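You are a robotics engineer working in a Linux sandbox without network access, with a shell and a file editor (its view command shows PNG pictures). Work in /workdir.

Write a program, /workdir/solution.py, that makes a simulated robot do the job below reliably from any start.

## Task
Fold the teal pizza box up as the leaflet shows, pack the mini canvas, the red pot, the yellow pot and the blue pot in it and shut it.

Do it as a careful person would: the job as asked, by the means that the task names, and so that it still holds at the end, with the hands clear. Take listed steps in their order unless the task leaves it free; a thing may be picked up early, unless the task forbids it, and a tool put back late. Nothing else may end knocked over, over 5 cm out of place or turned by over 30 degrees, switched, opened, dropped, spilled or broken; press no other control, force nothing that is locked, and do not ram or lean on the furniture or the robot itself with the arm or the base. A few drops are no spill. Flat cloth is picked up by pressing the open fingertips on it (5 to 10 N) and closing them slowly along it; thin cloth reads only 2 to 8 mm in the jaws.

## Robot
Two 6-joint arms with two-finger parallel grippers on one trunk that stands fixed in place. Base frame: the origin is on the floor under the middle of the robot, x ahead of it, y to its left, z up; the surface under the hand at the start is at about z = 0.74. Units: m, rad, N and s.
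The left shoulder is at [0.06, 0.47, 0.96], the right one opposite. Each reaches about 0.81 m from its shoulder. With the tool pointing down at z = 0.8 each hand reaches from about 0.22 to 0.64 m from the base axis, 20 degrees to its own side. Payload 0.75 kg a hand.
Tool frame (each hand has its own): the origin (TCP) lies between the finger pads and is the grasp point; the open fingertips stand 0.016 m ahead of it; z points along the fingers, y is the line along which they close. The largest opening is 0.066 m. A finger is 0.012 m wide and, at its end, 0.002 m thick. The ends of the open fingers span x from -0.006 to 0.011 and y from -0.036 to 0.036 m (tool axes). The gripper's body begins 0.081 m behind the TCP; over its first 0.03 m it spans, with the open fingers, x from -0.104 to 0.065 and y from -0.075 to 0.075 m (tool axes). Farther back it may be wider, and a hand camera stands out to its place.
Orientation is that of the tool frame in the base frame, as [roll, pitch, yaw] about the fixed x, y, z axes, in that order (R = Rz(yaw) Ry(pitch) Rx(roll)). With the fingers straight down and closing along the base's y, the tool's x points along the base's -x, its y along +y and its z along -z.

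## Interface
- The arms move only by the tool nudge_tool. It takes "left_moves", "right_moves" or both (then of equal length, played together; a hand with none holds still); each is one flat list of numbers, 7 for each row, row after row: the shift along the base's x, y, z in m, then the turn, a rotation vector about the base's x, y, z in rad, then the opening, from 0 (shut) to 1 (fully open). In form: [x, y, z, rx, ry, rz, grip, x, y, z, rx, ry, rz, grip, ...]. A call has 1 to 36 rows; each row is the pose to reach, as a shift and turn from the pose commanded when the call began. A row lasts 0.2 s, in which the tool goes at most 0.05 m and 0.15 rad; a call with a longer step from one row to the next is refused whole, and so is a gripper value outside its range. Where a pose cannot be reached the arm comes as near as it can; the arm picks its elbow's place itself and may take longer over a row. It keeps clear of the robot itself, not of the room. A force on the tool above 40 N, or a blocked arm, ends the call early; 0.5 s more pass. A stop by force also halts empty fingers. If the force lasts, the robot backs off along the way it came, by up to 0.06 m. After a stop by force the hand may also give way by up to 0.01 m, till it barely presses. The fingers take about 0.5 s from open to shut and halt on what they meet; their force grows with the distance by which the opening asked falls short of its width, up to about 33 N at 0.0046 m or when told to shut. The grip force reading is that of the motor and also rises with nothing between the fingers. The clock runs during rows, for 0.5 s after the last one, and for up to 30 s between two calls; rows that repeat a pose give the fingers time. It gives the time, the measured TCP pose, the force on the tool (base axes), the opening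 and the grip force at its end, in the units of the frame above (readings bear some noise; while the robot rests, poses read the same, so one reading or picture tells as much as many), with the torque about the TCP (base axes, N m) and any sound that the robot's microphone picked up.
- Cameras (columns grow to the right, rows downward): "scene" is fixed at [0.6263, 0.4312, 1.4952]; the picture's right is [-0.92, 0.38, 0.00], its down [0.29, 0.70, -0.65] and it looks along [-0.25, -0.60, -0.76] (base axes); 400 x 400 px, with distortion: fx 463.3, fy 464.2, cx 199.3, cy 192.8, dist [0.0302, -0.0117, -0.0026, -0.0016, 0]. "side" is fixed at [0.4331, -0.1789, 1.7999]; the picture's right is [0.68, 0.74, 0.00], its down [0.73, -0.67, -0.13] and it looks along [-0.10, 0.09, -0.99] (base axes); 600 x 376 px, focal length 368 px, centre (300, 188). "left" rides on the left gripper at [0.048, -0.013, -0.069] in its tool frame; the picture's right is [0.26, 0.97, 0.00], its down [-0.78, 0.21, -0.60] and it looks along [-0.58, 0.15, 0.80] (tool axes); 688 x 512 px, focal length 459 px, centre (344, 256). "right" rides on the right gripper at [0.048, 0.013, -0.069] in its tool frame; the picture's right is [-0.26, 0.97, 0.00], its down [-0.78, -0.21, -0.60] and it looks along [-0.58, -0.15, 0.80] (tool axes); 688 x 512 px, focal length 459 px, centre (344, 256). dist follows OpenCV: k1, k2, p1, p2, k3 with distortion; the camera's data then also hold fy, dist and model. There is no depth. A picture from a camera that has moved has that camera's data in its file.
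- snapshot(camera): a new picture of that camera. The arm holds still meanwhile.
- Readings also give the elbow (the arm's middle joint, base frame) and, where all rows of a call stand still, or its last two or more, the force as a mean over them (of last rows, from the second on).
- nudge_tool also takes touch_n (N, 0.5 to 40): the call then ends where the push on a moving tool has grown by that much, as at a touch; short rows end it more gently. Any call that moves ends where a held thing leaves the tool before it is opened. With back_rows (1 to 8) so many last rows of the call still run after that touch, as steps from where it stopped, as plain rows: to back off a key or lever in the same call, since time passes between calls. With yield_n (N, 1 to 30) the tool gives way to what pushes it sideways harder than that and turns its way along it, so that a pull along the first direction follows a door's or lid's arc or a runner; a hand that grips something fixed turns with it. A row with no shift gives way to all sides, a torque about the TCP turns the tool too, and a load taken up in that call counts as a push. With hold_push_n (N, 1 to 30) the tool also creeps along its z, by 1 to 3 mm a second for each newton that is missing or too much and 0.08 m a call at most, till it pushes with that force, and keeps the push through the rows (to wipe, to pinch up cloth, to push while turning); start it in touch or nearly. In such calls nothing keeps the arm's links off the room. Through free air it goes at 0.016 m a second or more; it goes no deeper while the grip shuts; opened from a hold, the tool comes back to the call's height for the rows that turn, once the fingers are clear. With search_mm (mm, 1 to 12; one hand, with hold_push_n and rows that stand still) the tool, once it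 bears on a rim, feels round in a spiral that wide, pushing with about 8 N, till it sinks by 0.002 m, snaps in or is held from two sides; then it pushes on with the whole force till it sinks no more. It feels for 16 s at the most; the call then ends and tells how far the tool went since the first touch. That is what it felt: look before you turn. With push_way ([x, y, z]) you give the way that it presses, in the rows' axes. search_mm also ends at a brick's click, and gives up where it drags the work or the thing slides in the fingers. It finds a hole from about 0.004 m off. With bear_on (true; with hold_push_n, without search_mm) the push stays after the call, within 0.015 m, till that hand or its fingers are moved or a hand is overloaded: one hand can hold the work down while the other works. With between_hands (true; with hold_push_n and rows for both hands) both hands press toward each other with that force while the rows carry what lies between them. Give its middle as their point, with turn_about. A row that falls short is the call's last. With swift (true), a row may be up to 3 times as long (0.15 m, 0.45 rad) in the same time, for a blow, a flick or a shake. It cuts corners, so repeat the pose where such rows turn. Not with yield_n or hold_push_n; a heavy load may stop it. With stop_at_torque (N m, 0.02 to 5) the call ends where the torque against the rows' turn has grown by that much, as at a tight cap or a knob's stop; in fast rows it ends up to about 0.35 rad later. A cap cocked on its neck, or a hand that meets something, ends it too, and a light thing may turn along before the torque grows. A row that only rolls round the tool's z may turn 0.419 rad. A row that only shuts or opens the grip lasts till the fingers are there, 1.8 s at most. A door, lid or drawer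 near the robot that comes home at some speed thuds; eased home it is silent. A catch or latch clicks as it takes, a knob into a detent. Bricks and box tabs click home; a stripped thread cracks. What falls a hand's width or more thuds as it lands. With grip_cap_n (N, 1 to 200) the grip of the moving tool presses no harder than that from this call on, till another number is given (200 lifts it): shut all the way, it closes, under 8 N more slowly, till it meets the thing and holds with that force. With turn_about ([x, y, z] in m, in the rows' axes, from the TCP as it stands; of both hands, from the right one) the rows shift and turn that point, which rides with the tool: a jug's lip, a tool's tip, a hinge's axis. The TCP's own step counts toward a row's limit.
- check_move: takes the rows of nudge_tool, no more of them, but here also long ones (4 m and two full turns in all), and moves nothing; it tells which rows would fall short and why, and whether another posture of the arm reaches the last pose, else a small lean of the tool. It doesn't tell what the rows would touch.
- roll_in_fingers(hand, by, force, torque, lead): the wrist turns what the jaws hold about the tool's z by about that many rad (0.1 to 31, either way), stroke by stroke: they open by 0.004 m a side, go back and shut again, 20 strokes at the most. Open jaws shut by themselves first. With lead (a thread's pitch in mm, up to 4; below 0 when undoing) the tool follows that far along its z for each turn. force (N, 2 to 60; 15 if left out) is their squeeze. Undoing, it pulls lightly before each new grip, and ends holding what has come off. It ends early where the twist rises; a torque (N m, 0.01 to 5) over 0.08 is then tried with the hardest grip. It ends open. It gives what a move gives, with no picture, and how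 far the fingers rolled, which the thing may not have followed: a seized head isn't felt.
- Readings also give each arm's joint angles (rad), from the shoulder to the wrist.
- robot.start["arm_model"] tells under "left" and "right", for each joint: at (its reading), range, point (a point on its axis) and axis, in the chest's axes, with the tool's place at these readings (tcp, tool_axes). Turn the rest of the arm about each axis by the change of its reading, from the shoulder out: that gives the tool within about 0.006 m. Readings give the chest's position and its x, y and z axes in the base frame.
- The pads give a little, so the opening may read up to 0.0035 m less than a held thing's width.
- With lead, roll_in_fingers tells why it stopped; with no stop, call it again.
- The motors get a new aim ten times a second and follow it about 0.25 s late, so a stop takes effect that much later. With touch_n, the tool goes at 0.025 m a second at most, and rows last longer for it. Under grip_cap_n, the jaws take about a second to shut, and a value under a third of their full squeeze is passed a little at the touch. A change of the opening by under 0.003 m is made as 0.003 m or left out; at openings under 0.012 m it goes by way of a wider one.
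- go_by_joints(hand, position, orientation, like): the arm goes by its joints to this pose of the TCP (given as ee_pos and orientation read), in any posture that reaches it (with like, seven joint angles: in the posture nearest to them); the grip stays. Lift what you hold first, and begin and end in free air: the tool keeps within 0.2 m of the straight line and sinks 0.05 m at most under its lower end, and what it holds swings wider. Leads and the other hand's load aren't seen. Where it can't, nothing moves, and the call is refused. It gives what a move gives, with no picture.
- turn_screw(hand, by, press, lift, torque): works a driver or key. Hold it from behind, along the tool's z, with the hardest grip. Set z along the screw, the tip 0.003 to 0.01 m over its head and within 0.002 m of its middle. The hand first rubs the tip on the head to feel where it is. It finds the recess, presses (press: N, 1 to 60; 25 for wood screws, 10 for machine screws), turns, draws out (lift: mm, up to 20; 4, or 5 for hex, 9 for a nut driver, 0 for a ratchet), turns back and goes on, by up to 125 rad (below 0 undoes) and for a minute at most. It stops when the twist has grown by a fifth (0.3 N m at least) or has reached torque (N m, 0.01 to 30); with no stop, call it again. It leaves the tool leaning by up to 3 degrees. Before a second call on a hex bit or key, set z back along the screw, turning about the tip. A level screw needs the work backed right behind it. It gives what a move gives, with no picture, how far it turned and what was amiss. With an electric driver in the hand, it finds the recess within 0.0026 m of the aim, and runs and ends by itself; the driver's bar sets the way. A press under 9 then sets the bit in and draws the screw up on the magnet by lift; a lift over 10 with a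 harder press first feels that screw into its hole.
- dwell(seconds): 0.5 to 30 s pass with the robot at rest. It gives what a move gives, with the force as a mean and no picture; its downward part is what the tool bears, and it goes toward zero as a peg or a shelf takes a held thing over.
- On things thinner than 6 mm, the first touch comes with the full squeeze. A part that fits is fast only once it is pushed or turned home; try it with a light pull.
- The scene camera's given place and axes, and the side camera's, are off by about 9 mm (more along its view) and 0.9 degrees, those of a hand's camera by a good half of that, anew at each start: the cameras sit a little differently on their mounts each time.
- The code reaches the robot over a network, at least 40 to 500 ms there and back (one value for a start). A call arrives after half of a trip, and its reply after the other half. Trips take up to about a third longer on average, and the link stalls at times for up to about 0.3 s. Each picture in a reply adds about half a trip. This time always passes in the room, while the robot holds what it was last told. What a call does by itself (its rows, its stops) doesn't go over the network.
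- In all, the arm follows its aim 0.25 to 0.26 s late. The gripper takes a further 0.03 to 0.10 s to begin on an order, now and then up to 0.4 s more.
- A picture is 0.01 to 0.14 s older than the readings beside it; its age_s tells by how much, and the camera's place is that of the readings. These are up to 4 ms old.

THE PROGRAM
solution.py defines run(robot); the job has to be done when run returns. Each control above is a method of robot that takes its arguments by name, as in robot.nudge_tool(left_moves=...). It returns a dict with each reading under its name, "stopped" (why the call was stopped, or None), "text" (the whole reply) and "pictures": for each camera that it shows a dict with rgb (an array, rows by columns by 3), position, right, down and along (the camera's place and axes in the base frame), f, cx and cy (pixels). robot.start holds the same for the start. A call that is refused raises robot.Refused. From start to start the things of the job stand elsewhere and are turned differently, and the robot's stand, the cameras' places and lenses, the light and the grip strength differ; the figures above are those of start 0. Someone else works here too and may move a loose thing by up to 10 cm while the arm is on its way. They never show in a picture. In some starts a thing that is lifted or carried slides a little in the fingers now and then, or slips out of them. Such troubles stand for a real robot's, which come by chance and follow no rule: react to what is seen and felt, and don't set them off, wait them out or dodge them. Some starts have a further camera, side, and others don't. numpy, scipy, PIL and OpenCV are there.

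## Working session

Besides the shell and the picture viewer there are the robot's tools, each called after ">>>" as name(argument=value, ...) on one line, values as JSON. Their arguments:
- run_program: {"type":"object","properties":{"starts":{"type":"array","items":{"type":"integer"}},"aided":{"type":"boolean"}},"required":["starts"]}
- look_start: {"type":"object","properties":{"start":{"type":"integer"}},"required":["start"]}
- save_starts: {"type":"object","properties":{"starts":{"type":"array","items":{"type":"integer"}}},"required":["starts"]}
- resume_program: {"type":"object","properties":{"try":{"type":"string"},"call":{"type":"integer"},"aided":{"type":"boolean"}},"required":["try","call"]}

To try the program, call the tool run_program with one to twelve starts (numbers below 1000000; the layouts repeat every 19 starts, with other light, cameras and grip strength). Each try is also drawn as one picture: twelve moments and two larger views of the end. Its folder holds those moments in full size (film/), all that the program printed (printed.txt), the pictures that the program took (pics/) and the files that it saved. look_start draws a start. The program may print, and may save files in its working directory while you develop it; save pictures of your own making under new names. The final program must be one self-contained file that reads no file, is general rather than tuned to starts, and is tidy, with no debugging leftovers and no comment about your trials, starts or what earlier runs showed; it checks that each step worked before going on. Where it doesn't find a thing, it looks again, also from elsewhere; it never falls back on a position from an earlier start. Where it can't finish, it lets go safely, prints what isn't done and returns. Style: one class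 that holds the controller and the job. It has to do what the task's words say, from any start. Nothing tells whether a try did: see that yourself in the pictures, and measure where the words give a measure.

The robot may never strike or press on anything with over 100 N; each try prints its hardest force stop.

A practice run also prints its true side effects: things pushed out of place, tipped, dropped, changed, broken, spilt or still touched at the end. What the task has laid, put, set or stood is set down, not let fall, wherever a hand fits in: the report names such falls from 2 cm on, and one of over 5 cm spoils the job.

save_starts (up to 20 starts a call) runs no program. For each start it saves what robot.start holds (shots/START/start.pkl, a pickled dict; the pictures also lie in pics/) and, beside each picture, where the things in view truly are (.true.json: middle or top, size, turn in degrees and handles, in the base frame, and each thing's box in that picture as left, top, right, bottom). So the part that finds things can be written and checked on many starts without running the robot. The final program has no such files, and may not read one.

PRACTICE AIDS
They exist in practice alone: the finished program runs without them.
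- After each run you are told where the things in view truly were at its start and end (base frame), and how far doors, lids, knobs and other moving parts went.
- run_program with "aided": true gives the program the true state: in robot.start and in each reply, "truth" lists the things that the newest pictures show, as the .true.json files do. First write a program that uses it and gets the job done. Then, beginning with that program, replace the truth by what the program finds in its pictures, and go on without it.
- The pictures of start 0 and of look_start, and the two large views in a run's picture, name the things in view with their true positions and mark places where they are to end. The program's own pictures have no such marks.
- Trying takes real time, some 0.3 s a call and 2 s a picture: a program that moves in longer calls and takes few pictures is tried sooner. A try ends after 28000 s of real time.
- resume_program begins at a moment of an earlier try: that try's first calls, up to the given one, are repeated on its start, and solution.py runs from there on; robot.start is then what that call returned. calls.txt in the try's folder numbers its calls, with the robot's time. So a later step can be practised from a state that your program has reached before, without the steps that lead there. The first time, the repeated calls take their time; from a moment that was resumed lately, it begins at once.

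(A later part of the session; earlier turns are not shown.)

```bash
cd /workdir && cat src/f_fold.py
```

```text
    # --------------------------------------------------------------------------- folding

    def inspect(self, *sights):
        """Look at the box from these sights (hand, x, y, look, height) and work in its frame."""
        views = [self.peer(hand, self.in_room(x, y, 20), self.box_place()[2] + look, height)
                 for hand, x, y, look, height in sights]
        self.track_box(*views)
        self.frame = box_pose(self.mean)
        return views

    def hold(self, hand, x, y, turn, opening=OPEN):
        """Keep the box in place under the fingertips, rolling the hand till both of them bear."""
        height = 3.5 + 4.8 * abs(turn[2, 0])
        self.glide(hand, self.at((x, y, 100), turn, opening))
        self.move(hand, self.at((x, y, 12), turn))
        self.settle(hand)
        self.move(hand, self.at((x, y, height + 1), turn, force=-2 * Z),
                  self.at((x, y, height), turn, force=-20 * Z), step=6)
        self.arms[hand].busy = True
        axis = np.cross(Z, turn[:3, 1])
        for _ in range(4):
            tipping = self.reading[f'{hand}_torque'] @ self.frame[:3, :3] @ axis
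            if not opening or abs(tipping) < 0.25:
                break
            turn = spin(axis, 1.1 * tipping) @ turn
            self.move(hand, self.at((x, y, height), turn, force=-20 * Z))

    def release(self, hand):
        self.arms[hand].busy = False
        self.rise(hand, 110)

    def clamp(self, hand, aim, name, thickness, force):
        """Shut the jaws on a panel and make sure that it is between them."""
        self.move(hand, aim._replace(opening=0), wait=4, grip_cap_n=force)
        if not 0.9 < self.width(hand) < thickness + 3:
            raise Setback(f'the {name} is not in the jaws')

    def lift_side(self, name):
        """Work a flat side up: one fingertip stays on the base while the other lifts its edge.

        The edge slips off a fingertip at a steep roll, but the crease keeps a little of every
        lift, so that each grip is deeper than the last, until the jaws can shut on the side.
        """
        hand, outward = 'right', PANELS[name].outward
        inner = outward * (SIDE_HINGE - 7) + Y * (55 - 15 * outward[0])
        level, wide = 9.0, 65.0

        def aim(roll, span, grip=None, push=20, height=4.5, yaw=0):
            turn = spin(Z, yaw) @ tool(-90, roll, bearing(-outward))
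            lever = 14 * turn[:3, 2] - np.sign(turn[:3, 1] @ outward) * turn[:3, 1] * span / 2
            torque = np.clip((roll - level - 1.5) / 4, 0, 1) * np.cross(lever, -push * Z)
            return self.finger_at(inner + height * Z, turn, -outward, span, grip and max(grip, 0),
                                  force=-push * Z, torque=torque)

        def arc(start, end, *spans, **load):
            return [aim(roll, *spans, **load) for roll in np.linspace(start, end, int(abs(end - start) / 5) + 2)[1:]]

        def tipping():
            return self.reading[f'{hand}_torque'] @ self.frame[:3, :3] @ np.cross(Z, outward)

        roll, risen, slips = -1.5, max(self.angle(name), 0), 0
        self.suspicions = [{name: 25}, {name: 50}]
        self.make_room(hand, carry(self.frame, inner))
        self.glide(hand, aim(roll, wide, push=0, height=80))
        self.move(hand, aim(roll, wide, push=0, height=12))
        self.settle(hand)
        self.move(hand, aim(roll, wide, push=2, height=5), aim(roll, wide), step=6)
        while tipping() < 0 and roll < 4:
            roll += 1.5
            self.move(hand, aim(roll, wide))
        while tipping() > -0.15 and roll > -4:
            roll -= 0.7
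            self.move(hand, aim(roll, wide))
        level, lifts = roll + 0.4, int(np.interp(risen, (3, 12), (0, 5)))
        for _ in range(16):
            roll, span = max(level + 1.2, -2) if risen > 3 else level, 8.5 + WALL * cos(risen)
            self.move(hand, aim(roll, wide), aim(roll, span, span - 9), wait=2, grip_cap_n=10 if risen < 15 else 15)
            for _ in range(3):
                if self.squeeze(hand) <= 6:
                    self.move(hand, aim(roll, self.width(hand) - 3, self.width(hand) - 9), wait=2)
            span = self.width(hand)
            inset = span - WALL * cos(risen)
            if lifts and risen < 12 and inset < 3:
                self.move(hand, aim(roll, span, wide), aim(roll, wide), aim(roll, wide, push=0, height=8))
                inner = inner - outward * (6 - inset)
                self.move(hand, aim(roll, wide, push=0, height=8), aim(roll, wide, push=2, height=5), aim(roll, wide))
                continue
            gain = 3 if risen > 24 else 0
            while gain > 2.5 and span >= 8:
                self.move(hand, aim(roll, span - 1, span - 9, yaw=7), aim(roll, span - 3, span - 12, yaw=-7),
                          aim(roll, span - 4, span - 12), turn=8)
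                gain, span = span - self.width(hand), self.width(hand)
            if span < 8:
                break
            top = (9, 12, 14, 18, 26, 46)[min(lifts, 5)]
            parts = np.linspace(0, 1, top // 5 + 2)[1:]
            spans = span - 7 * (1 - cos(top)) * parts ** 2
            self.move(hand, *(aim(roll + top * part, now, now - 9) for part, now in zip(parts, spans)), turn=4.6)
            if self.squeeze(hand) > 3 or (risen > 24 and self.width(hand) < span - 12):
                rest, span = max(risen, 0.57 * (risen + 1.1 * top - 12)), self.width(hand)
                back, risen, lifts = roll + rest - risen + 2.5, rest, lifts + 1
                self.move(hand, *arc(roll + top, back, span, span - 9),
                          *(aim(back, now, push=12) for now in np.linspace(span, wide, 4)[1:]),
                          *arc(back, level + 1, wide))
            else:
                risen, lifts, slips = max(risen - 2, 0), max(lifts - 1, 0), slips + 1
                self.move(hand, *[aim(roll + top, span, wide, push=12)] * 2,
                          *arc(roll + top, roll + 8, span, wide, push=12),
                          aim(roll + 8, wide), *arc(roll + 8, level + 1, wide))
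                if slips >= 3 and risen < 3:
                    break
        if span >= 8:
            self.rise(hand, 90)
            return self.expect({name: risen}, 3 + risen / 4)
        level, inner = -5, outward * (SIDE_HINGE - HALF_CARD) + inner * Y
        self.move(hand, *arc(1, 46, 3, 0, push=6))
        self.move(hand, *arc(46, 0, 3, 0, push=4))
        self.move(hand, aim(0, 45, push=0, height=9))
        self.rise(hand, 90)
        self.expect({name: 62}, 8)
        self.suspicions = []

    def tip_over(self, name):
        """Crease a side that stays flat: hold it down and tip the blank up by the other side."""
        x = PANELS[name].outward[0]
        holder = 'left' if x > 0 else 'right'
        hand = OTHER[holder]

        def aim(tilt, opening=0, lift=0):
            grip = shift((-x * (SIDE_HINGE + 3), 55 * x, 22 + lift)) @ tool(-90 * x, 25, 90 * x)
            return self.at(np.zeros(3), about(x * SIDE_HINGE * X, x * Y, tilt) @ grip, opening)

        self.park(hand)
        self.hold(holder, x * (SIDE_HINGE + 34), -65 * x, tool(90 * x), 0)
        self.glide(hand, aim(0, OPEN, 80))
        self.move(hand, aim(0, OPEN))
        self.clamp(hand, aim(0), 'upright side', 3, 25)
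        self.arms[hand].unload = aim(0)
        self.move(hand, aim(9), aim(18), aim(26), step=12)
        self.pause(6)
        self.move(hand, aim(14))
        self.release(holder)
        self.move(hand, aim(7), aim(0), aim(0, OPEN), step=12, wait=1)
        self.arms[hand].unload = None
        self.rise(hand, 110)
        self.expect({name: 12}, 5)

    def set_side(self, name):
        """Push a raised side far over with one finger, so that it springs back to upright.

        The finger slides toward the crease as it pushes, so that friction holds the blank back.
        """
        hand, outward = 'right', PANELS[name].outward

        def aim(angle, push=0, press=0, room=0):
            along, normal = outward * cos(angle) + Z * sin(angle), Z * cos(angle) - outward * sin(angle)
            reach = np.interp(angle, (65, 100, 152), (38, 43, 37))
            point = (outward * (SIDE_HINGE + (WALL - reach) * max(cos(angle), 0)) + 25 * Y + HALF_CARD * Z
                     + reach * along - (2 + room) * normal)
            return self.finger_at(point, tool(-90), outward, OPEN, force=push * normal - press * Z)

        start = aim(np.clip(self.angle(name) - 7, 45, 70), room=8)
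        self.glide(hand, start._replace(pose=shift(70 * Z) @ start.pose))
        self.move(hand, start)
        self.settle(hand)
        self.move(hand, *(aim(angle, np.interp(angle, (65, 110), (0, 3)), np.interp(angle, (127, 152), (0, 9)))
                          for angle in np.linspace(65, 152, 8)), step=15, wait=2)
        self.pause(9)
        self.move(hand, *(aim(angle, np.interp(angle, (85, 125), (0, 3))) for angle in (135, 118, 101, 85)),
                  aim(70, room=5), step=20)
        self.rise(hand, 100)
        self.expect({name: 87}, 6)
        self.expect({name.replace('side', end): -14 for end in ('front ear', 'back ear')}, 6)

    def fold_sides(self):
        sides = ('left side', 'right side')
        for turn, name in enumerate(sides * 2):
            if self.angle(name) < 45:
                x = PANELS[name].outward[0] * 90
                sights = ('right', x, 40, -135, 150), ('right', x, -30, -90, 90)
                self.slide_blank()
                self.inspect(*sights)
                if turn >= 2 and self.angle(name) < 5 and max(map(self.angle, sides)) > 45:
                    self.tip_over(name)
                    self.disturb(4, 2)
                    self.inspect(*sights)
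                self.lift_side(name)
                self.disturb(5, 2)
        self.inspect(('right', 0, 0, -90, 170), ('left', 0, -60, 120, 170))
        if min(map(self.angle, sides)) < 40:
            raise Setback('a side has not come up')
        self.park('right')
        self.hold('left', 0, -172, tool(90, 25, 270))
        for name in sides:
            if self.angle(name) < 82:
                self.set_side(name)
        self.release('left')
        self.disturb(3, 1)
        self.inspect(('right', 0, 0, -90, 170), ('left', 0, -60, 120, 170))
        if min(map(self.angle, sides)) < 80:
            raise Setback('a side does not stay upright')

    def on_panel(self, name, grip, angles):
        """Where a pose on a panel of the flat blank gets to, with some creases at other angles."""
        state = self.mean.copy()
        for crease, angle in angles.items():
            state[CREASE[crease]] = angle
        return panel_poses(state)[list(PANELS).index(name)] @ grip

    def fold_ear(self, hand, name, leans):
        """Clamp an ear from above and swing it far round, so that it springs back to square."""
        side = PANELS[name].parent
        x, y = PANELS[side].outward[0], PANELS[name].outward[1]

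        def aim(angle, opening, lift=0):
            pointing = -x * X * cos(lean) + y * Y * sin(lean)
            grip = jaws((x * (SIDE_HINGE + 32), y * (EAR_HINGE + 42), 0), pointing, y * Z)
            return Aim(shift(lift * Z) @ self.on_panel(name, grip, {side: 90, name: angle}), opening)

        for lean in leans:
            if self.reaches(hand, *(aim(angle, 0).pose for angle in range(0, 151, 25))):
                break
        start = self.angle(name)
        self.glide(hand, aim(start, 50, 70))
        self.move(hand, aim(start, 50))
        self.settle(hand)
        self.clamp(hand, aim(start, 0), name, 3, 12)
        self.move(hand, *(aim(angle, 0) for angle in np.linspace(start, 150, 16)), turn=8)
        self.pause(7)
        held = self.width(hand) > 0.9
        self.move(hand, *(aim(angle, 0) for angle in np.linspace(150, 96, 7)), turn=8)
        self.move(hand, aim(96, 30), wait=1)
        self.rise(hand, 100)
        self.expect({name: 88 if held else 50}, 4 if held else 25)
        if not held:
            raise Setback(f'the {name} has slipped from the jaws')

    def side_grip(self, opening, tilt=0, lift=0, push=0):
        """The aim at which the right hand holds the blank by its near side, tipped up so far."""
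        tipped = about(-SIDE_HINGE * X, -Y, tilt) @ shift((SIDE_HINGE, 30, 18 + lift)) @ tool(90)
        return self.at(np.zeros(3), tipped, opening, force=-push * Z)

    def grab_side(self):
        self.park('left')
        self.glide('right', self.side_grip(45, lift=85))
        self.move('right', self.side_grip(45))
        self.settle('right')
        self.clamp('right', self.side_grip(0), 'right side', 3, 25)
        self.arms['right'].busy, self.arms['right'].unload = True, self.side_grip(0)

    def drop_side(self):
        self.move('right', self.side_grip(0), self.side_grip(30), wait=1)
        self.arms['right'].unload = None
        self.release('right')

    def fold_front_ears(self):
        for _ in range(3):
            lack = self.box_place() - FOR_FRONT
            if length(lack[:2]) > 10 or abs(wrap(lack[2])) > 3:
                self.grab_side()
                self.frame, self.arms['right'].unload = laid(FOR_FRONT), None
                self.move('right', self.side_grip(0), step=10, turn=2)
                self.settle('right')
                self.mean[PLACE] = FOR_FRONT
                self.disturb(5, 3)
                self.drop_side()
            self.inspect(('right', 0, 60, -120, 140), ('left', -50, -100, 150, 150), ('left', 40, -100, 90, 110))
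            if length((self.box_place() - FOR_FRONT)[:2]) < 12 and abs(wrap(self.box_place()[2] - FOR_FRONT[2])) < 4:
                break
        self.park('left')
        self.hold('right', 0, 120, tool(-90, 30, 90))
        for name in ('right front ear', 'left front ear'):
            if self.angle(name) < 78:
                self.fold_ear('left', name, (0, 4, 8, 12))
        self.release('right')
        self.disturb(3, 1)

    def raise_front_wall(self):
        """Tip the blank by a side, slide a finger under its front and push the wall upright."""
        def finger(reach, angle, lean):
            point = (60, -END_HINGE - reach * cos(angle), HALF_CARD + reach * sin(angle))
            return self.finger_at(point, tool(180, lean, 270), -Y, OPEN)

        self.grab_side()
        self.glide('left', finger(170, 30, 58))
        self.move('left', finger(135, 11.5, 58))
        self.settle('left')
        self.move('right', self.side_grip(0, 9), self.side_grip(0, 18))
        self.move('left', finger(92, 17, 58), grip_cap_n=200)
        self.move('right', self.side_grip(0, 9), self.side_grip(0), self.side_grip(0, push=18))
        self.expect({'front wall': 48}, 6)
        self.suspicions = [{'front wall': 10}]
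        self.move('left', *(finger(*way) for way in ((75, 30, 58), (60, 45, 58), (48, 65, 52), (44, 85, 48), (44, 93, 45))),
                  step=12)
        self.pause(4)
        self.move('left', *(finger(*way) for way in ((44, 80, 48), (48, 55, 52), (60, 35, 58), (130, 25, 58))))
        self.drop_side()
        self.expect({'wall top': 1, 'inner wall': 1}, 2)
        self.disturb(5, 3)

    def curl_front_wall(self):
        """Push the wall top and the inner wall over with one finger, the other backing the wall.

        The finger keeps sliding toward the creases, so that the tabs stay clear of the floor.
        """
        def aim(y, height, lean, opening, push=0, press=0):
            return self.finger_at((0, y, height), tool(180, lean, 270), Y, opening, force=(0, push, -press))

        self.glide('left', aim(-215, 105, 50, 40))
        self.move('left', aim(-195, 58, 50, 40))
        self.suspicions = [{'front wall': 50, 'wall top': top, 'inner wall': inner}
                           for top, inner in ((10, 5), (50, 55))]
        self.expect({'front wall': 90, 'wall top': 75, 'inner wall': 100}, 3)
        for way in ((-150, 72, 50, 50), (-110, 84, 52, 66, 1), (-72, 86, 48, 66, 2.5, 2), (-53, 78, 42, 54, 1.5, 3),
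                    (-42, 60, 24, 55, 0.5, 4), (-49, 44, 10, 44, 1, 4), (-58, 30, 0, 35, 1, 3), (-67, 23, 0, 27, 0, 3),
                    (-73, 19, 0, 21, 0, 3)):
            self.move('left', aim(*way), step=12, grip_cap_n=200)

    def latch_front_wall(self):
        """Draw the doubled wall down between the jaws and press on its top till the tabs click."""
        def aim(y, height, opening, push=0):
            return self.at((0, y, height), tool(180), opening, force=-push * Z)

        def rock(height, lean, push=0):
            return self.finger_at((0, -93, height), tool(180, lean, 270), -Y, self.width('left'), 0, force=-push * Z)

        self.sounds = ''
        for _ in range(3):
            for height in (17, 14, 13, 13, 13, 13):
                self.move('left', rock(height, 0, 11), wait=2, step=5, grip_cap_n=7)
                self.move('left', rock(height, 0), wait=3, grip_cap_n=24)
                if self.width('left') < 13:
                    break
                self.move('left', rock(height, 14), wait=2, turn=4)
                if self.width('left') < 14:
                    break
            if not 6 < self.width('left') < 15:
                raise Setback('the front wall is not in the jaws')
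            self.move('left', aim(-87.5, 22, 0), wait=2)
            self.move('left', aim(-87.5, 18, 0, 10), aim(-87.5, 14, 0, 16), aim(-87.5, 11, 0, 16),
                      step=4, wait=2, grip_cap_n=14)
            if self.width('left') < 9.6:
                break
            self.move('left', aim(-87.5, 14, 0), aim(-87.5, 14, 20), aim(-87.5, 25, 20))
        self.move('left', aim(-87.5, 12, 0), aim(-87.5, 12, 30), wait=2)
        self.move('left', aim(-87.5, 75, 30))
        self.release('right')
        self.move('right', self.at((0, 170, 110), tool(-90, 30, 90)))
        self.move('left', aim(-85.5, 75, 0), aim(-85.5, 62, 0), wait=1)
        self.settle('left')
        self.move('left', aim(-85.5, 54, 0, 3), aim(-85.5, 54, 0, 20), step=4, wait=3)
        self.move('left', aim(-85.5, 56, 0), aim(-85.5, 100, 0))
        self.disturb(3, 1)
        if 'click' not in self.sounds:
            raise Setback('the tabs have not clicked')
        self.suspicions = []
        self.expect({'front wall': 89.5, 'wall top': 89, 'inner wall': 90.5}, 1)
        self.expect({f'{side} {part}': 89.5 for side in SIDE for part in ('side', 'front ear')}, 1)

    def fold_front_wall(self):
        self.inspect(('right', 40, 0, -120, 140), ('left', 20, -120, 140, 150))
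        if self.angle('front wall') < 30:
            self.raise_front_wall()
            self.inspect(('right', 0, 0, -120, 160), ('left', 0, -120, 150, 150))
        if self.angle('front wall') < 30:
            raise Setback('the front wall has not come up')
        self.park('left')
        self.hold('right', 0, 55, tool(-90, 30, 90))
        if self.angle('front wall') < 80:
            self.curl_front_wall()
        else:
            self.glide('left', self.front_grip(50, lift=75))
            self.move('left', self.front_grip(50))
        self.latch_front_wall()

    def front_grip(self, opening, push=0, lift=0):
        """The aim at which the left hand holds the box by its front wall."""
        return self.at((self.front_x, -88, 22 + lift), tool(180), opening, force=-push * Z)

    def grab_front(self, x=0):
        self.front_x = x
        self.glide('left', self.front_grip(40, lift=75))
        self.move('left', self.front_grip(40))
        self.settle('left')
        self.clamp('left', self.front_grip(0), 'front wall', 9, 22)
        self.arms['left'].busy = True
        self.carry_box(self.box_place())

    def tipped(self):
        """How far the left hand has tipped the box up."""
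        return np.degrees(np.arcsin(self.frame[2, 1]))

    def lead_box(self, level, tilt):
        """Take it that the left hand brings the box to a level pose, tipped up over its front edge."""
        frame = level @ about(FRONT_EDGE, X, tilt)
        pose = frame @ np.linalg.inv(self.frame) @ box_pose(self.mean)
        self.frame = frame
        self.mean[BOX] = *pose[:3, 3], np.degrees(np.arcsin(pose[2, 1])), 0, bearing(pose[:3, 0]) % 360
        self.assume(LEVEL, self.mean[LEVEL] if tilt else (TABLE, 0, 0), (4, 2.5, 1) if tilt else (0.3, 0.1, 0.1))
        self.arms['left'].unload = Aim(level @ np.linalg.inv(frame) @ self.front_grip(0).pose)
        return self.front_grip(0, 8)

    def carry_box(self, place, tilt=0):
        """Slide the box to a place by its front wall and tip it up so far."""
        tipped = self.tipped()
        start = self.frame @ about(FRONT_EDGE, X, -tipped)
        aims = [self.lead_box(between(start, laid(place), part), tipped + part * (tilt - tipped))
                for part in (0.25, 0.5, 0.75, 1)]
        self.move('left', *(Aim(aim.pose) for aim in aims), aims[-1], step=12, turn=4)
        self.disturb(4, 1.5 + length(difference(start, laid(place))[0]) / 25)
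        if self.width('left') < 5:
            raise Setback('the front wall has slipped from the jaws')

    def drop_front(self):
        self.move('left', self.front_grip(0), self.front_grip(28), wait=1)
        self.arms['left'].unload = None
        self.release('left')

    def fold_back_ears(self):
        """The left hand holds the front wall off its middle, to leave room for the right one."""
        for _ in range(3):
            self.inspect(('right', 0, 90, -120, 150), ('left', 0, -80, 130, 130))
            ears = [name for name in ('right back ear', 'left back ear') if self.angle(name) < 83]
            if not ears:
                return
            self.grab_front(-28)
            for name in ears:
                self.fold_ear('right', name, (10, 5, 0))
            self.drop_front()
        raise Setback('a back ear does not stay in')

    def lid_angle(self):
        """How far the lid has come up from the table; 180 is shut."""
        return self.angle('back wall') + self.angle('lid')

    def watch_lid(self):
        """Look at the lid from above, while the left hand holds the box."""
        self.park('right')
        self.slacken(LID_CREASES, 4)
        target = self.on_panel('lid', shift(250 * Y), {})[:3, 3]
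        self.track_box(self.view('scene'), self.peer('right', target, self.box_place()[2] - 150, 170))

    def take_panel(self, name, grip):
        """Bring the right jaws over a panel's edge and shut them on it."""
        aim = Aim(self.on_panel(name, grip, {}), OPEN)
        self.glide('right', aim._replace(pose=aim.pose @ shift(-BACK_OFF * Z)))
        self.move('right', aim)
        self.settle('right')
        self.clamp('right', aim, name, 3, 25)

    def swing(self, name, grip, crease, top, rest):
        """With a panel in the right jaws, turn a crease far over, let it take a set and let go."""
        def arc(start, end):
            angles = np.linspace(start, end, int(abs(end - start) / 8) + 2)
            return [Aim(self.on_panel(name, grip, {crease: angle})) for angle in angles]

        self.move('right', *arc(self.angle(crease), top), turn=8)
        self.pause(7)
        held = self.width('right') > 0.9
        self.move('right', *arc(top, rest + 8), turn=8)
        self.move('right', Aim(self.goal('right'), 34), wait=1)
        self.move('right', Aim(self.goal('right') @ shift(-BACK_OFF * Z)))
        self.expect({crease: rest}, 5 if held else 25)
        if not held:
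            raise Setback(f'the {name} has slipped from the jaws')

    def take_box(self):
        if not self.arms['left'].busy:
            self.inspect(('right', 0, 90, -120, 170), ('left', 0, -80, 130, 130))
            self.grab_front()

    def raise_lid(self):
        """Tip the box up to get hold of the flap, and swing the back wall and the lid upright."""
        self.take_box()
        self.carry_box(FOR_LID)
        self.carry_box(FOR_LID, np.clip(34 - self.angle('back wall'), 0, 34))
        self.expect({'back wall': self.angle('back wall') - 2, 'lid': -1}, 2)
        self.watch_lid()
        self.take_panel('flap', FLAP_GRIP)
        ways, tipped, angle = {'left': [], 'right': []}, self.tipped(), self.angle('back wall')
        for part in np.linspace(0, 1, 7)[1:]:
            ways['left'].append(self.lead_box(laid(FOR_LID), tipped * (1 - part)))
            self.mean[CREASE['back wall']] = angle + (50 - angle) * part
            ways['right'].append(Aim(self.on_panel('flap', FLAP_GRIP, {})))
        self.move_both(ways, step=15, turn=4)
        self.swing('flap', FLAP_GRIP, 'back wall', 100, 38)
        self.expect({'lid': 0, 'flap': 0}, 4)
        self.watch_lid()
        if self.lid_angle() < 20:
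            raise Setback('the lid does not stay up')

    def fold_wings(self):
        """Clamp each wing slantwise from the lid's free end, so that the hand can swing it far over."""
        self.take_box()
        self.carry_box(FOR_LID, np.clip(53 - self.lid_angle(), 0, 30))
        for _ in range(3):
            self.watch_lid()
            wings = [name for name in ('right wing', 'left wing') if self.angle(name) < 80]
            if not wings:
                return
            for name in wings:
                x = PANELS[name].outward[0]
                grip = jaws((x * (WING_HINGE + 24), 271, 0), -heading(90 - 32 * x), -x * Z)
                self.take_panel(name, grip)
                self.swing(name, grip, name, 152, 86)
                self.expect({'flap': -19}, 8)
        raise Setback('a wing does not stay up')

    def fold_flap(self):
        self.take_box()
        self.carry_box(FOR_LID)
        self.watch_lid()
        self.take_panel('flap', FLAP_GRIP)
        self.swing('flap', FLAP_GRIP, 'flap', 120, 70)
```

```bash
cd /workdir && cat src/b_ctrl.py && cat jd.py && cat lg.sh && cat exp.py | tail -40 && cat stub.py full.py
```

```text
class PizzaBoxJob:
    """The controller of the two arms, their eyes and the job."""

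    def __init__(self, robot):
        self.robot = robot
        self.reading = robot.start
        self.sounds = ''
        self.mean = np.zeros(STATE_SIZE)
        self.cov = np.zeros((STATE_SIZE, STATE_SIZE))
        for camera, place in ERRORS.items():
            arm = [0.03] * 6 + [3] * 3 + [5] * 3 + [0.5] * 3
            self.assume(place, 0, arm if camera in SIDE else [9, 9, 16, 0.9, 0.9, 0.9])
        self.frame = np.eye(4)
        self.arms = {hand: SimpleNamespace(opening=OPEN, busy=False, unload=None, sighted=False, backdrop=-1.0)
                     for hand in SIDE}
        for hand in SIDE:
            self.lose_track(hand)
        self.places, self.first_places, self.outlooks = {}, [], cycle(OUTLOOKS)
        self.suspicions, self.last_eye, self.front_x = [], None, 0
        self.obstacles = self.walls = np.zeros((0, 3))

    # --------------------------------------------------------------------------- controller

    def call(self, control, **arguments):
        """Use one of the robot's controls and keep its readings and sounds."""
        try:
            reply = getattr(self.robot, control)(**arguments)
        except self.robot.Refused as refusal:
            raise Setback(f'{control} was refused: {refusal}') from None
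        if 'left_ee_pos' in reply:
            self.reading = reply
        self.sounds += ' '.join(re.findall(r'heard:.*', reply['text']))
        return reply

    def joints(self, hand):
        return np.delete(self.reading[f'{hand}_joint angles'], 2)

    def width(self, hand):
        return self.reading[f'{hand}_opening'] * 1000

    def squeeze(self, hand):
        return self.reading[f'{hand}_finger_force']

    def tcp(self, hand, joints, states):
        """Where the TCP truly is at these joint readings."""
        errors = states[..., ERRORS[hand]]
        return shift(errors[..., 6:9]) @ arm_frames(hand, joints + errors[..., :6])[-1]

    def tip(self, hand):
        """Where the tip frame is now."""
        return self.tcp(hand, self.joints(hand), self.mean) @ TIP

    def goal(self, hand):
        """Where the tip frame was last sent."""
        return self.tcp(hand, self.arms[hand].joints, self.mean) @ TIP

    def posture(self, hand, pose, margin=0.0):
        """The joint readings that bring the tip frame to a pose, or None."""
        errors = self.mean[ERRORS[hand]]
        joints = arm_joints(hand, shift(-errors[6:9]) @ pose @ np.linalg.inv(TIP))
        if joints is None:
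            return None
        joints = joints - errors[:6]
        inside = (joints > JOINT_LOW + margin).all() and (joints < JOINT_HIGH - margin).all()
        return joints if inside else None

    def reaches(self, hand, *poses):
        return all(self.posture(hand, pose, 0.04) is not None for pose in poses)

    def need_posture(self, hand, pose):
        joints = self.posture(hand, pose)
        if joints is None:
            raise Setback(f'the {hand} hand does not reach {pose[:3, 3].round()}')
        return joints

    def unloaded(self, hand, joints):
        """The command under which the joints rest at these readings."""
        return arm_frames(hand, joints + joint_lag(hand, joints)[0])[-1]

    def lose_track(self, hand):
        """Carry on from the readings: at the start and after any stop the command isn't known."""
        arm = self.arms[hand]
        arm.joints = self.joints(hand)
        arm.sent = self.unloaded(hand, arm.joints)
        arm.sense, arm.bias, arm.wrench = np.zeros((3, 6))
        arm.adrift = True

    def anchor(self, hand):
        """In free air, set the command outright so that it is known again."""
        arm = self.arms[hand]
        tcp = self.unloaded(hand, arm.joints)
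        self.call('go_by_joints', hand=hand, position=(tcp[:3, 3] / 1000).tolist(),
                  orientation=Rotation.from_matrix(tcp[:3, :3]).as_euler('xyz').tolist(),
                  like=np.insert(arm.joints, 2, 0).tolist())
        arm.sent, arm.adrift = tcp, False
        arm.sense, arm.bias = np.zeros((2, 6))

    def command(self, hand, joints, opening, wrench):
        """The row that takes the soft joints to these readings, against friction and load."""
        arm = self.arms[hand]
        travel = joints - arm.joints
        sense = np.clip(arm.sense + travel / 0.001, -1, 1)
        arm.bias = arm.bias * np.exp(-abs(travel) / 0.05) * (sense * arm.sense > 0)
        arm.joints, arm.sense, arm.opening, arm.wrench = joints, sense, opening, wrench
        lag, friction = joint_lag(hand, joints, wrench)
        return arm_frames(hand, joints + lag + friction * sense + arm.bias)[-1], opening

    def send(self, rows, loaded=False, **options):
        """Play rows of (TCP command, opening). Only a loaded hand minds a slip from its grip."""
        count = len(next(iter(rows.values())))
        done = restarts = 0
        while done < count:
            batch, ends = self.batch({hand: rows[hand][done:] for hand in rows})
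            moves = {}
            for hand, part in batch.items():
                steps = [(*difference(self.arms[hand].sent, pose), opening) for pose, opening in part]
                moves[f'{hand}_moves'] = np.ravel(
                    [(*offset / 1000, *np.radians(turn), np.clip(opening / OPEN, 0, 1))
                     for offset, turn, opening in steps]).tolist()
            reply = self.call('nudge_tool', **moves, **options)
            stopped = reply['stopped'] or ' '.join(re.findall(r'.*out of reach.*', reply['text']))
            if not stopped:
                for hand, part in batch.items():
                    self.arms[hand].sent = part[-1][0]
                done += ends[-1]
            elif 'held thing' in stopped and not loaded and restarts < 8:
                for hand, arm in self.arms.items():
                    wanted, arm.sent, arm.adrift = arm.sent, self.unloaded(hand, self.joints(hand)), True
                    if hand not in rows:
                        self.send({hand: [(wanted, arm.opening)]})
                row = re.search(r'row (\d+)', stopped)
                done += max(ends[min(int(row.group(1)), len(ends)) - 1] - 1, 0) if row else 0
                restarts += 1
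            else:
                for hand in SIDE:
                    self.lose_track(hand)
                raise Setback(stopped)

    def batch(self, rows):
        """As many of the rows as go in one call, long steps split; and how many each completes."""
        batch, ends = {hand: [] for hand in rows}, []
        last = {hand: self.arms[hand].sent for hand in rows}
        for done, row in enumerate(zip(*rows.values())):
            steps = [difference(last[hand], pose) for hand, (pose, _) in zip(rows, row)]
            parts = int(max(max(length(offset) / 48, length(turn) / 8.4) for offset, turn in steps)) + 1
            for hand, (pose, opening) in zip(rows, row):
                batch[hand] += [(between(last[hand], pose, k / parts), opening) for k in range(1, parts + 1)]
                last[hand] = pose
            ends += [done] * (parts - 1) + [done + 1]
            if len(ends) >= 36:
                break
        return {hand: part[:36] for hand, part in batch.items()}, ends[:36]

    def move_both(self, ways, step=25, turn=6, wait=0, **options):
        """Take hands through their aims together, along straight lines, so far in each row."""
        tracks = {hand: [] for hand in ways}
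        last = {hand: Aim(self.goal(hand), self.arms[hand].opening, self.arms[hand].wrench) for hand in ways}
        for aims in zip(*ways.values()):
            aims = {hand: aim if aim.opening is not None else aim._replace(opening=last[hand].opening)
                    for hand, aim in zip(ways, aims)}
            count = 1
            for hand, aim in aims.items():
                offset, twist = difference(last[hand].pose, aim.pose)
                count = max(count, length(offset) / step, length(twist) / turn,
                            abs(aim.opening - last[hand].opening) / 23,
                            length(aim.wrench[:3] - last[hand].wrench[:3]) / 3)
            count = int(np.ceil(count - 1e-6))
            for hand, aim in aims.items():
                start = last[hand]
                for part in np.arange(1, count + 1) / count:
                    tracks[hand].append((self.need_posture(hand, between(start.pose, aim.pose, part)),
                                         start.opening + (aim.opening - start.opening) * part,
                                         start.wrench + (aim.wrench - start.wrench) * part))
            last = aims
        self.send({hand: [self.command(hand, *point) for point in track + track[-1:] * wait]
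                   for hand, track in tracks.items()}, **options)

    def move(self, hand, *aims, **options):
        self.move_both({hand: aims}, **options)

    def glide(self, hand, aim):
        """Go to an aim through free air, turning each joint evenly; over the box if it is in the way."""
        arm = self.arms[hand]
        if arm.adrift:
            self.anchor(hand)
        opening = arm.opening if aim.opening is None else aim.opening
        ends = self.goal(hand), aim.pose
        box, tracks = self.box_points(), []
        for height in (0, 130, 200, 270, 340):
            lifted = [self.posture(hand, shift((TABLE + height - pose[2, 3]) * Z) @ pose)
                      for pose in ends if pose[2, 3] < TABLE + height]
            stops = [arm.joints, *(joints for joints in lifted if joints is not None), self.need_posture(hand, aim.pose)]
            track = np.vstack([np.linspace(start, end, int(abs(end - start).max() / 0.1) + 2)[1:]
                               for start, end in zip(stops, stops[1:])])
            seen = carry(np.linalg.inv(self.tcp(hand, track, self.mean) @ TIP), box)
            tracks.append((within_hand(seen, OPEN, 18).sum(), track))
        track = min(tracks, key=lambda option: option[0])[1]
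        self.send({hand: [self.command(hand, joints, opening, aim.wrench) for joints in track]})

    def settle(self, *hands):
        """Make up what the joints still lack to their goal."""
        rows = {}
        for hand in hands:
            arm = self.arms[hand]
            if length(difference(self.tip(hand), self.goal(hand))[0]) > 1.2:
                lack = arm.joints - self.joints(hand)
                far, behind = abs(lack) > 0.0015, lack * arm.sense > 0.9 * abs(lack)
                arm.bias = np.where(far, np.where(behind, arm.bias + lack, 0), arm.bias)
                arm.sense = np.where(far, np.sign(lack), arm.sense)
                rows[hand] = [self.command(hand, arm.joints, arm.opening, arm.wrench)]
        if rows:
            self.send(rows)

    def rise(self, hand, height, opening=None, **options):
        """Ease off and go straight up, till the tips are at least so high over the table."""
        pose = self.goal(hand)
        self.move(hand, Aim(shift(4 * Z) @ pose, opening),
                  Aim(shift(max(TABLE + height - pose[2, 3], 4) * Z) @ pose), **options)

    def pause(self, seconds):
        self.call('dwell', seconds=seconds)

    def at(self, point, turn, opening=None, force=(0, 0, 0), torque=(0, 0, 0)):
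        """An aim that is given in the working frame."""
        axes = self.frame[:3, :3]
        return Aim(self.frame @ shift(point) @ turn, opening, np.r_[axes @ force, axes @ torque])

    def finger_at(self, point, turn, toward, opening, grip=None, **load):
        """An aim that puts the end of one finger, the one lying that way, on a point."""
        offset = np.sign(turn[:3, 1] @ toward) * turn[:3, 1] * opening / 2
        return self.at(point - offset, turn, opening if grip is None else grip, **load)

    def leaning(self, hand, points, look, limit=40):
        """The most upright turn of the tool with which the tips reach all these points, or None."""
        behind = bearing(SHOULDER[hand] - np.mean(points, 0))
        for lean in range(0, limit + 1, 5):
            turn = tool(look, lean, behind)
            if self.reaches(hand, *(shift(points) @ turn)):
                return turn
        return None

import sys,pickle,copy,time,glob,traceback
from job import *
import job,ut
SH={'right side':'Rs','left side':'Ls','right front ear':'Rfe','left front ear':'Lfe','right back ear':'Rbe','left back ear':'Lbe','front wall':'fw','wall top':'top','inner wall':'iw','back wall':'bw','lid':'lid','right wing':'Rw','left wing':'Lw','flap':'flap'}
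def tname(n): return n.replace('teal pizza box ','').replace('lid wing','wing').replace('lid flap','flap')
class Dev(PizzaBoxJob):
    def __init__(s,robot,state=None):
        s.t0=time.time(); s.n=0; s.tr={}; s.fresh={}; s.views=[]; s.states={}; s.logf=open('log.txt','w',buffering=1); s.title=''; s.fails=[]
        super().__init__(robot)
        if state:
            S=pickle.load(open(glob.glob(f'/workdir/runs/{state[0]:03d}_start{state[1]}/states.pkl')[0],'rb')); s.__dict__.update(S[state[2]])
        s.upd(robot.start)
    def log(s,*a): print(s.n,*a,file=s.logf)
    def upd(s,r):
        if r.get('truth'): s.fresh={tname(t['name']):t for t in r['truth']}; s.tr.update(s.fresh)
    def call(s,control,**k):
        r=super().call(control,**k); s.n+=1; s.upd(r)
        x=[l[:150] for l in r['text'].split('\n') if 'reach' in l or 'heard' in l or 'short' in l]
        if r.get('stopped') or x: s.log('!!',r.get('stopped'),x)
        return r
    def tb(s):
        t=s.tr.get('teal pizza box')
        return t and np.r_[np.array(t['centre'][:2])*1000,t['yaw'],t['tilt']]
    def truth(s):
        t=s.tb()
        if t is None: return ''
        return f"| {t[0]:.0f},{t[1]:.0f},{t[2]%360:.0f}"+(f' t{t[3]:.0f}' if t[3]>1 else '')+' '+' '.join(f"{v}={s.tr[k]['now']:.0f}" for k,v in SH.items() if k in s.fresh and abs(s.tr[k]['now'])>1.5)
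    def err(s):
        t=s.tb()
        if t is None: return ''
        e=s.box_place()-t[:3]
        return f"e({e[0]:.0f},{e[1]:.0f},{wrap(e[2]):.1f},t{s.mean[BOX][3]-t[3]:.0f}) "+' '.join(f"{v}{s.angle(k)-s.tr[k]['now']:+.0f}" for k,v in SH.items() if k in s.fresh and abs(s.angle(k)-s.tr[k]['now'])>3.5)
    def move_both(s,ways,**k):
        try: super().move_both(ways,**k)
        finally:
            f=sys._getframe(1); f=f.f_back if f.f_code.co_name=='move' else f; I=np.linalg.inv(s.frame); s.keep()
            s.log(f'  m {f.f_code.co_name}:{f.f_lineno}',*(f"{h[0]}{(I@s.tip(h))[:3,3].round().astype(int)} e{(I[:3,:3]@(s.tip(h)-s.goal(h))[:3,3]).round().astype(int)} o{s.width(h):.1f}/{s.squeeze(h):.0f}" for h in SIDE if h in ways or s.arms[h].busy),s.truth())
    def pause(s,t):
        super().pause(t); s.log(f'  m pause:{sys._getframe(1).f_code.co_name}',s.truth())
    def transfer(s,n,p):
        s.log('  T',n,p.hand,p.way[0][:3,3].round(),p.way[-1][:3,3].round(),f'lean {np.degrees(np.arccos(min(1,-p.way[0][2,2]))):.0f}'); super().transfer(n,p)
    def absorb(s,v):
        r=super().absorb(v); s.log(f'  v {len(s.views)-1} {v.camera} {r:.0f}',s.err()); return r
    def spot(s,v,name,near=None):
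        r=super().spot(v,name,near)
        if name in s.tr and (near is not None or r[0]>1): s.log(f'  s {len(s.views)-1} {v.camera} {name} {"near" if near is not None else ""} {r[0]:.1f}',(r[1][:2,3]-np.array(s.tr[name]['centre'][:2])*1000).round())
        return r
    def view(s,camera,reply=None):
        v=super().view(camera,reply); v.n=s.n; p=dict(v.picture)
        s.views.append(dict(camera=camera,jpg=cv2.imencode('.jpg',p.pop('rgb'),[cv2.IMWRITE_JPEG_QUALITY,96])[1],picture=p,joints=getattr(v,'joints',None),opening=getattr(v,'opening',None),truth=copy.deepcopy(s.tr),fresh=list(s.fresh),n=s.n,mean=s.mean.copy(),cov=s.cov.copy(),title=s.title))
        return v
    def keep(s): s.states[s.n]=copy.deepcopy({k:v for k,v in s.__dict__.items() if k not in('robot','views','states','reading','logf','fresh','arms','tr','outlooks','t0')}|dict(arms={h:SimpleNamespace(**dict(vars(a),backdrop=-1.0)) for h,a in s.arms.items()},tr={k:v for k,v in s.tr.items() if k in THINGS or k=='teal pizza box'}))
    def dump(s): pickle.dump(s.views,open('views.pkl','wb')); pickle.dump(s.states,open('states.pkl','wb'))
    def go(s,first=0,last=99,tries=4,pre=None):
        try:
            for k,(title,step) in list(enumerate(s.steps()))[first:last+1]:
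                s.title=title; n=[0]
                def wrapped():
                    n[0]+=1
                    if n[0]>tries: raise KeyboardInterrupt
                    try: (pre if pre and k==first and n[0]==1 else step)()
                    except Setback as e:
                        tb=traceback.extract_tb(e.__traceback__); s.log('SETBACK',e,[f'{f.name}:{f.lineno}' for f in tb[1:] if 'job' in f.filename],s.truth()); s.fails.append(f'{k}:{s.n}:{str(e)[:50]}'); raise
                t=s.attempt(wrapped); s.keep(); s.log(f'STEP {k} {title} t={s.reading["clock"]:.0f} wall={time.time()-s.t0:.0f} cpu={time.process_time():.0f}',s.truth(),s.err())
                if t: print('FAILED',k,end=' '); break
            else:
                for h in SIDE: s.park(h)
        except KeyboardInterrupt: print('FAILED',k,end=' ')
        except Exception: print(traceback.format_exc()[-500:])
        finally: s.dump(); print(s.fails,s.truth())
def load(run,st='*'):
    V=pickle.load(open(glob.glob(f'/workdir/runs/{run:03d}_start{st}/views.pkl')[0],'rb'))
    for v in V: v['picture']['rgb']=cv2.imdecode(v.pop('jpg'),1)
    return V
class Off(PizzaBoxJob):
    "offline replay"
    def __init__(s):
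        class R: start=ut.start(17)
        super().__init__(R)
    def mk(s,d):
        v=SimpleNamespace(camera=d['camera'],picture=d['picture'],teal=tealness(d['picture']['rgb']),card=tealness(d['picture']['rgb'],4),joints=d['joints'],opening=d['opening']); s.mask_robot(v); return v
    def draw(s,v,g=.7):
        im=(255*(v.picture['rgb']/255)**g).astype(np.uint8); pn,e=s.visible_edges(v,s.mean)
        for u in project(v.picture,on_panels(s.panels_in_camera(v,s.mean),pn,e[0])): cv2.circle(im,tuple(np.int32(u*8).tolist()),12,(255,255,0),-1,shift=3)
        if v.camera in SIDE:
            for k in(-1,1): cv2.polylines(im,[np.int32(project(v.picture,carry(s.tip_in_camera(v,s.mean),finger_outline(v.opening,k))))],False,(255,0,255))
        return im
def truebox(T):
    b=ut.boxpose({('teal pizza box '+k if 'teal' not in k else k).replace(' flap',' lid flap'):t for k,t in T.items()}); return np.array([b[0]*1000,b[1]*1000,np.degrees(b[2])])
#!/bin/sh
# lg.sh rundir from to [pattern]
grep -v "peer\|rise" runs/$1*/log.txt | awk -v a=$2 -v b=$3 '$1>=a && $1<=b' | grep -E "${4:-.}" | sed -E 's/ (Rs|Ls|Rfe|Lfe)=(8[5-9]|9[0-9])//g; s/ (fw|top|iw)=(8[7-9]|9[0-2])//g; s/ (Rbe|Lbe)=(-[0-9]+|88|89|90)//g; s/   m / /; s/ +/ /g; s/\[ /[/g; s/_front_wall//' | cut -c1-${W:-150}
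from jd import *
cv2.setNumThreads(1)
def e138(robot): Dev(robot,(80,138,582)).go(16,16,1)
def side(s,name,press=7,lead=0,twist=0,hold=20):
    hand, outward = 'right', PANELS[name].outward
    def aim(angle, push=0, press=0, room=0):
        along, normal = outward * cos(angle) + Z * sin(angle), Z * cos(angle) - outward * sin(angle)
        reach = np.interp(angle, (65, 100, 152), (38, 43, 37+lead))
        point = (outward * (SIDE_HINGE + (WALL - reach) * max(cos(angle), 0)) + 25 * Y + HALF_CARD * Z + reach * along - (2 + room) * normal)
        return s.finger_at(point, tool(-90), outward, OPEN, force=push * normal - press * Z)
    start = aim(57, room=8)
    s.glide(hand, start._replace(pose=shift(70 * Z) @ start.pose)); s.move(hand, start); s.settle(hand)
    def ly():
        d=difference(s.goal('left'),s.tip('left')); s.log('   ly',(s.frame[:3,:3].T@d[1]).round(1),'T',np.round(s.reading['left_torque'],2),'Fr',np.round(s.frame[:3,:3].T@s.reading['right_wrist_force'],1))
    ly()
    for angle in np.linspace(65, 152, 8):
        s.move(hand, aim(angle, np.interp(angle, (65, 110), (0, 3)), np.interp(angle, (127, 152), (0, press))), step=15); ly()
    s.pause(9); ly()
    s.move(hand, *(aim(angle, np.interp(angle, (85, 125), (0, 3))) for angle in (135, 118, 101, 85)), aim(70, room=5), step=20); ly()
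def e133(robot):
    s=Dev(robot,(80,133,264)); s.go(5,5,1,pre=lambda: side(s,'right side',13))
def e138(robot):
    s=Dev(robot,(82,138,611))
    def f():
        s.tuck_flap(); s.move('right', s.lid_finger(180, 10), step=5, wait=2); s.pause(7); s.move('right', s.lid_finger(180, room=2), s.lid_finger(180, room=60), step=10)
    s.go(16,16,1,pre=f)
def e133(robot):
    s=Dev(robot,(80,133,264))
    def f():
        for r in (0,-1,-2,-3,1,0,-1,-2):
            s.move('left',s.at((0,-172,3.5+4.8*sin(25)),spin(Y,r)@tool(90,25,270),OPEN,force=-20*Z))
            d=difference(s.goal('left'),s.tip('left')); s.log('   ly',r,(s.frame[:3,:3].T@d[1]).round(1),'T',np.round(s.frame[:3,:3].T@s.reading['left_torque'],2))
    s.go(5,5,1,pre=f)
def e133(robot):
    s=Dev(robot,(80,133,264))
    def f():
        s.release('left'); s.park('right'); s.disturb(4,2); s.inspect(('right', 0, 0, -90, 170), ('left', 0, -60, 120, 170)); s.park('right')
        s.hold('left', 0, -172, tool(90, 25, 270)); side(s,'right side',15); s.rise('right',100)
        s.set_side('left side')
    s.go(5,5,1,pre=f)
import os,sys,re; sys.path.insert(0,'/workdir')
os.environ['OMP_NUM_THREADS']=os.environ['OPENBLAS_NUM_THREADS']='1'
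import exp
def run(robot): getattr(exp,'e'+re.search(r'start(\d+)',os.getcwd()).group(1))(robot)
import os,sys; sys.path.insert(0,'/workdir')
os.environ['OMP_NUM_THREADS']=os.environ['OPENBLAS_NUM_THREADS']='1'
from jd import *
cv2.setNumThreads(1)
def run(robot): Dev(robot).go(0,99,tries=3)
```

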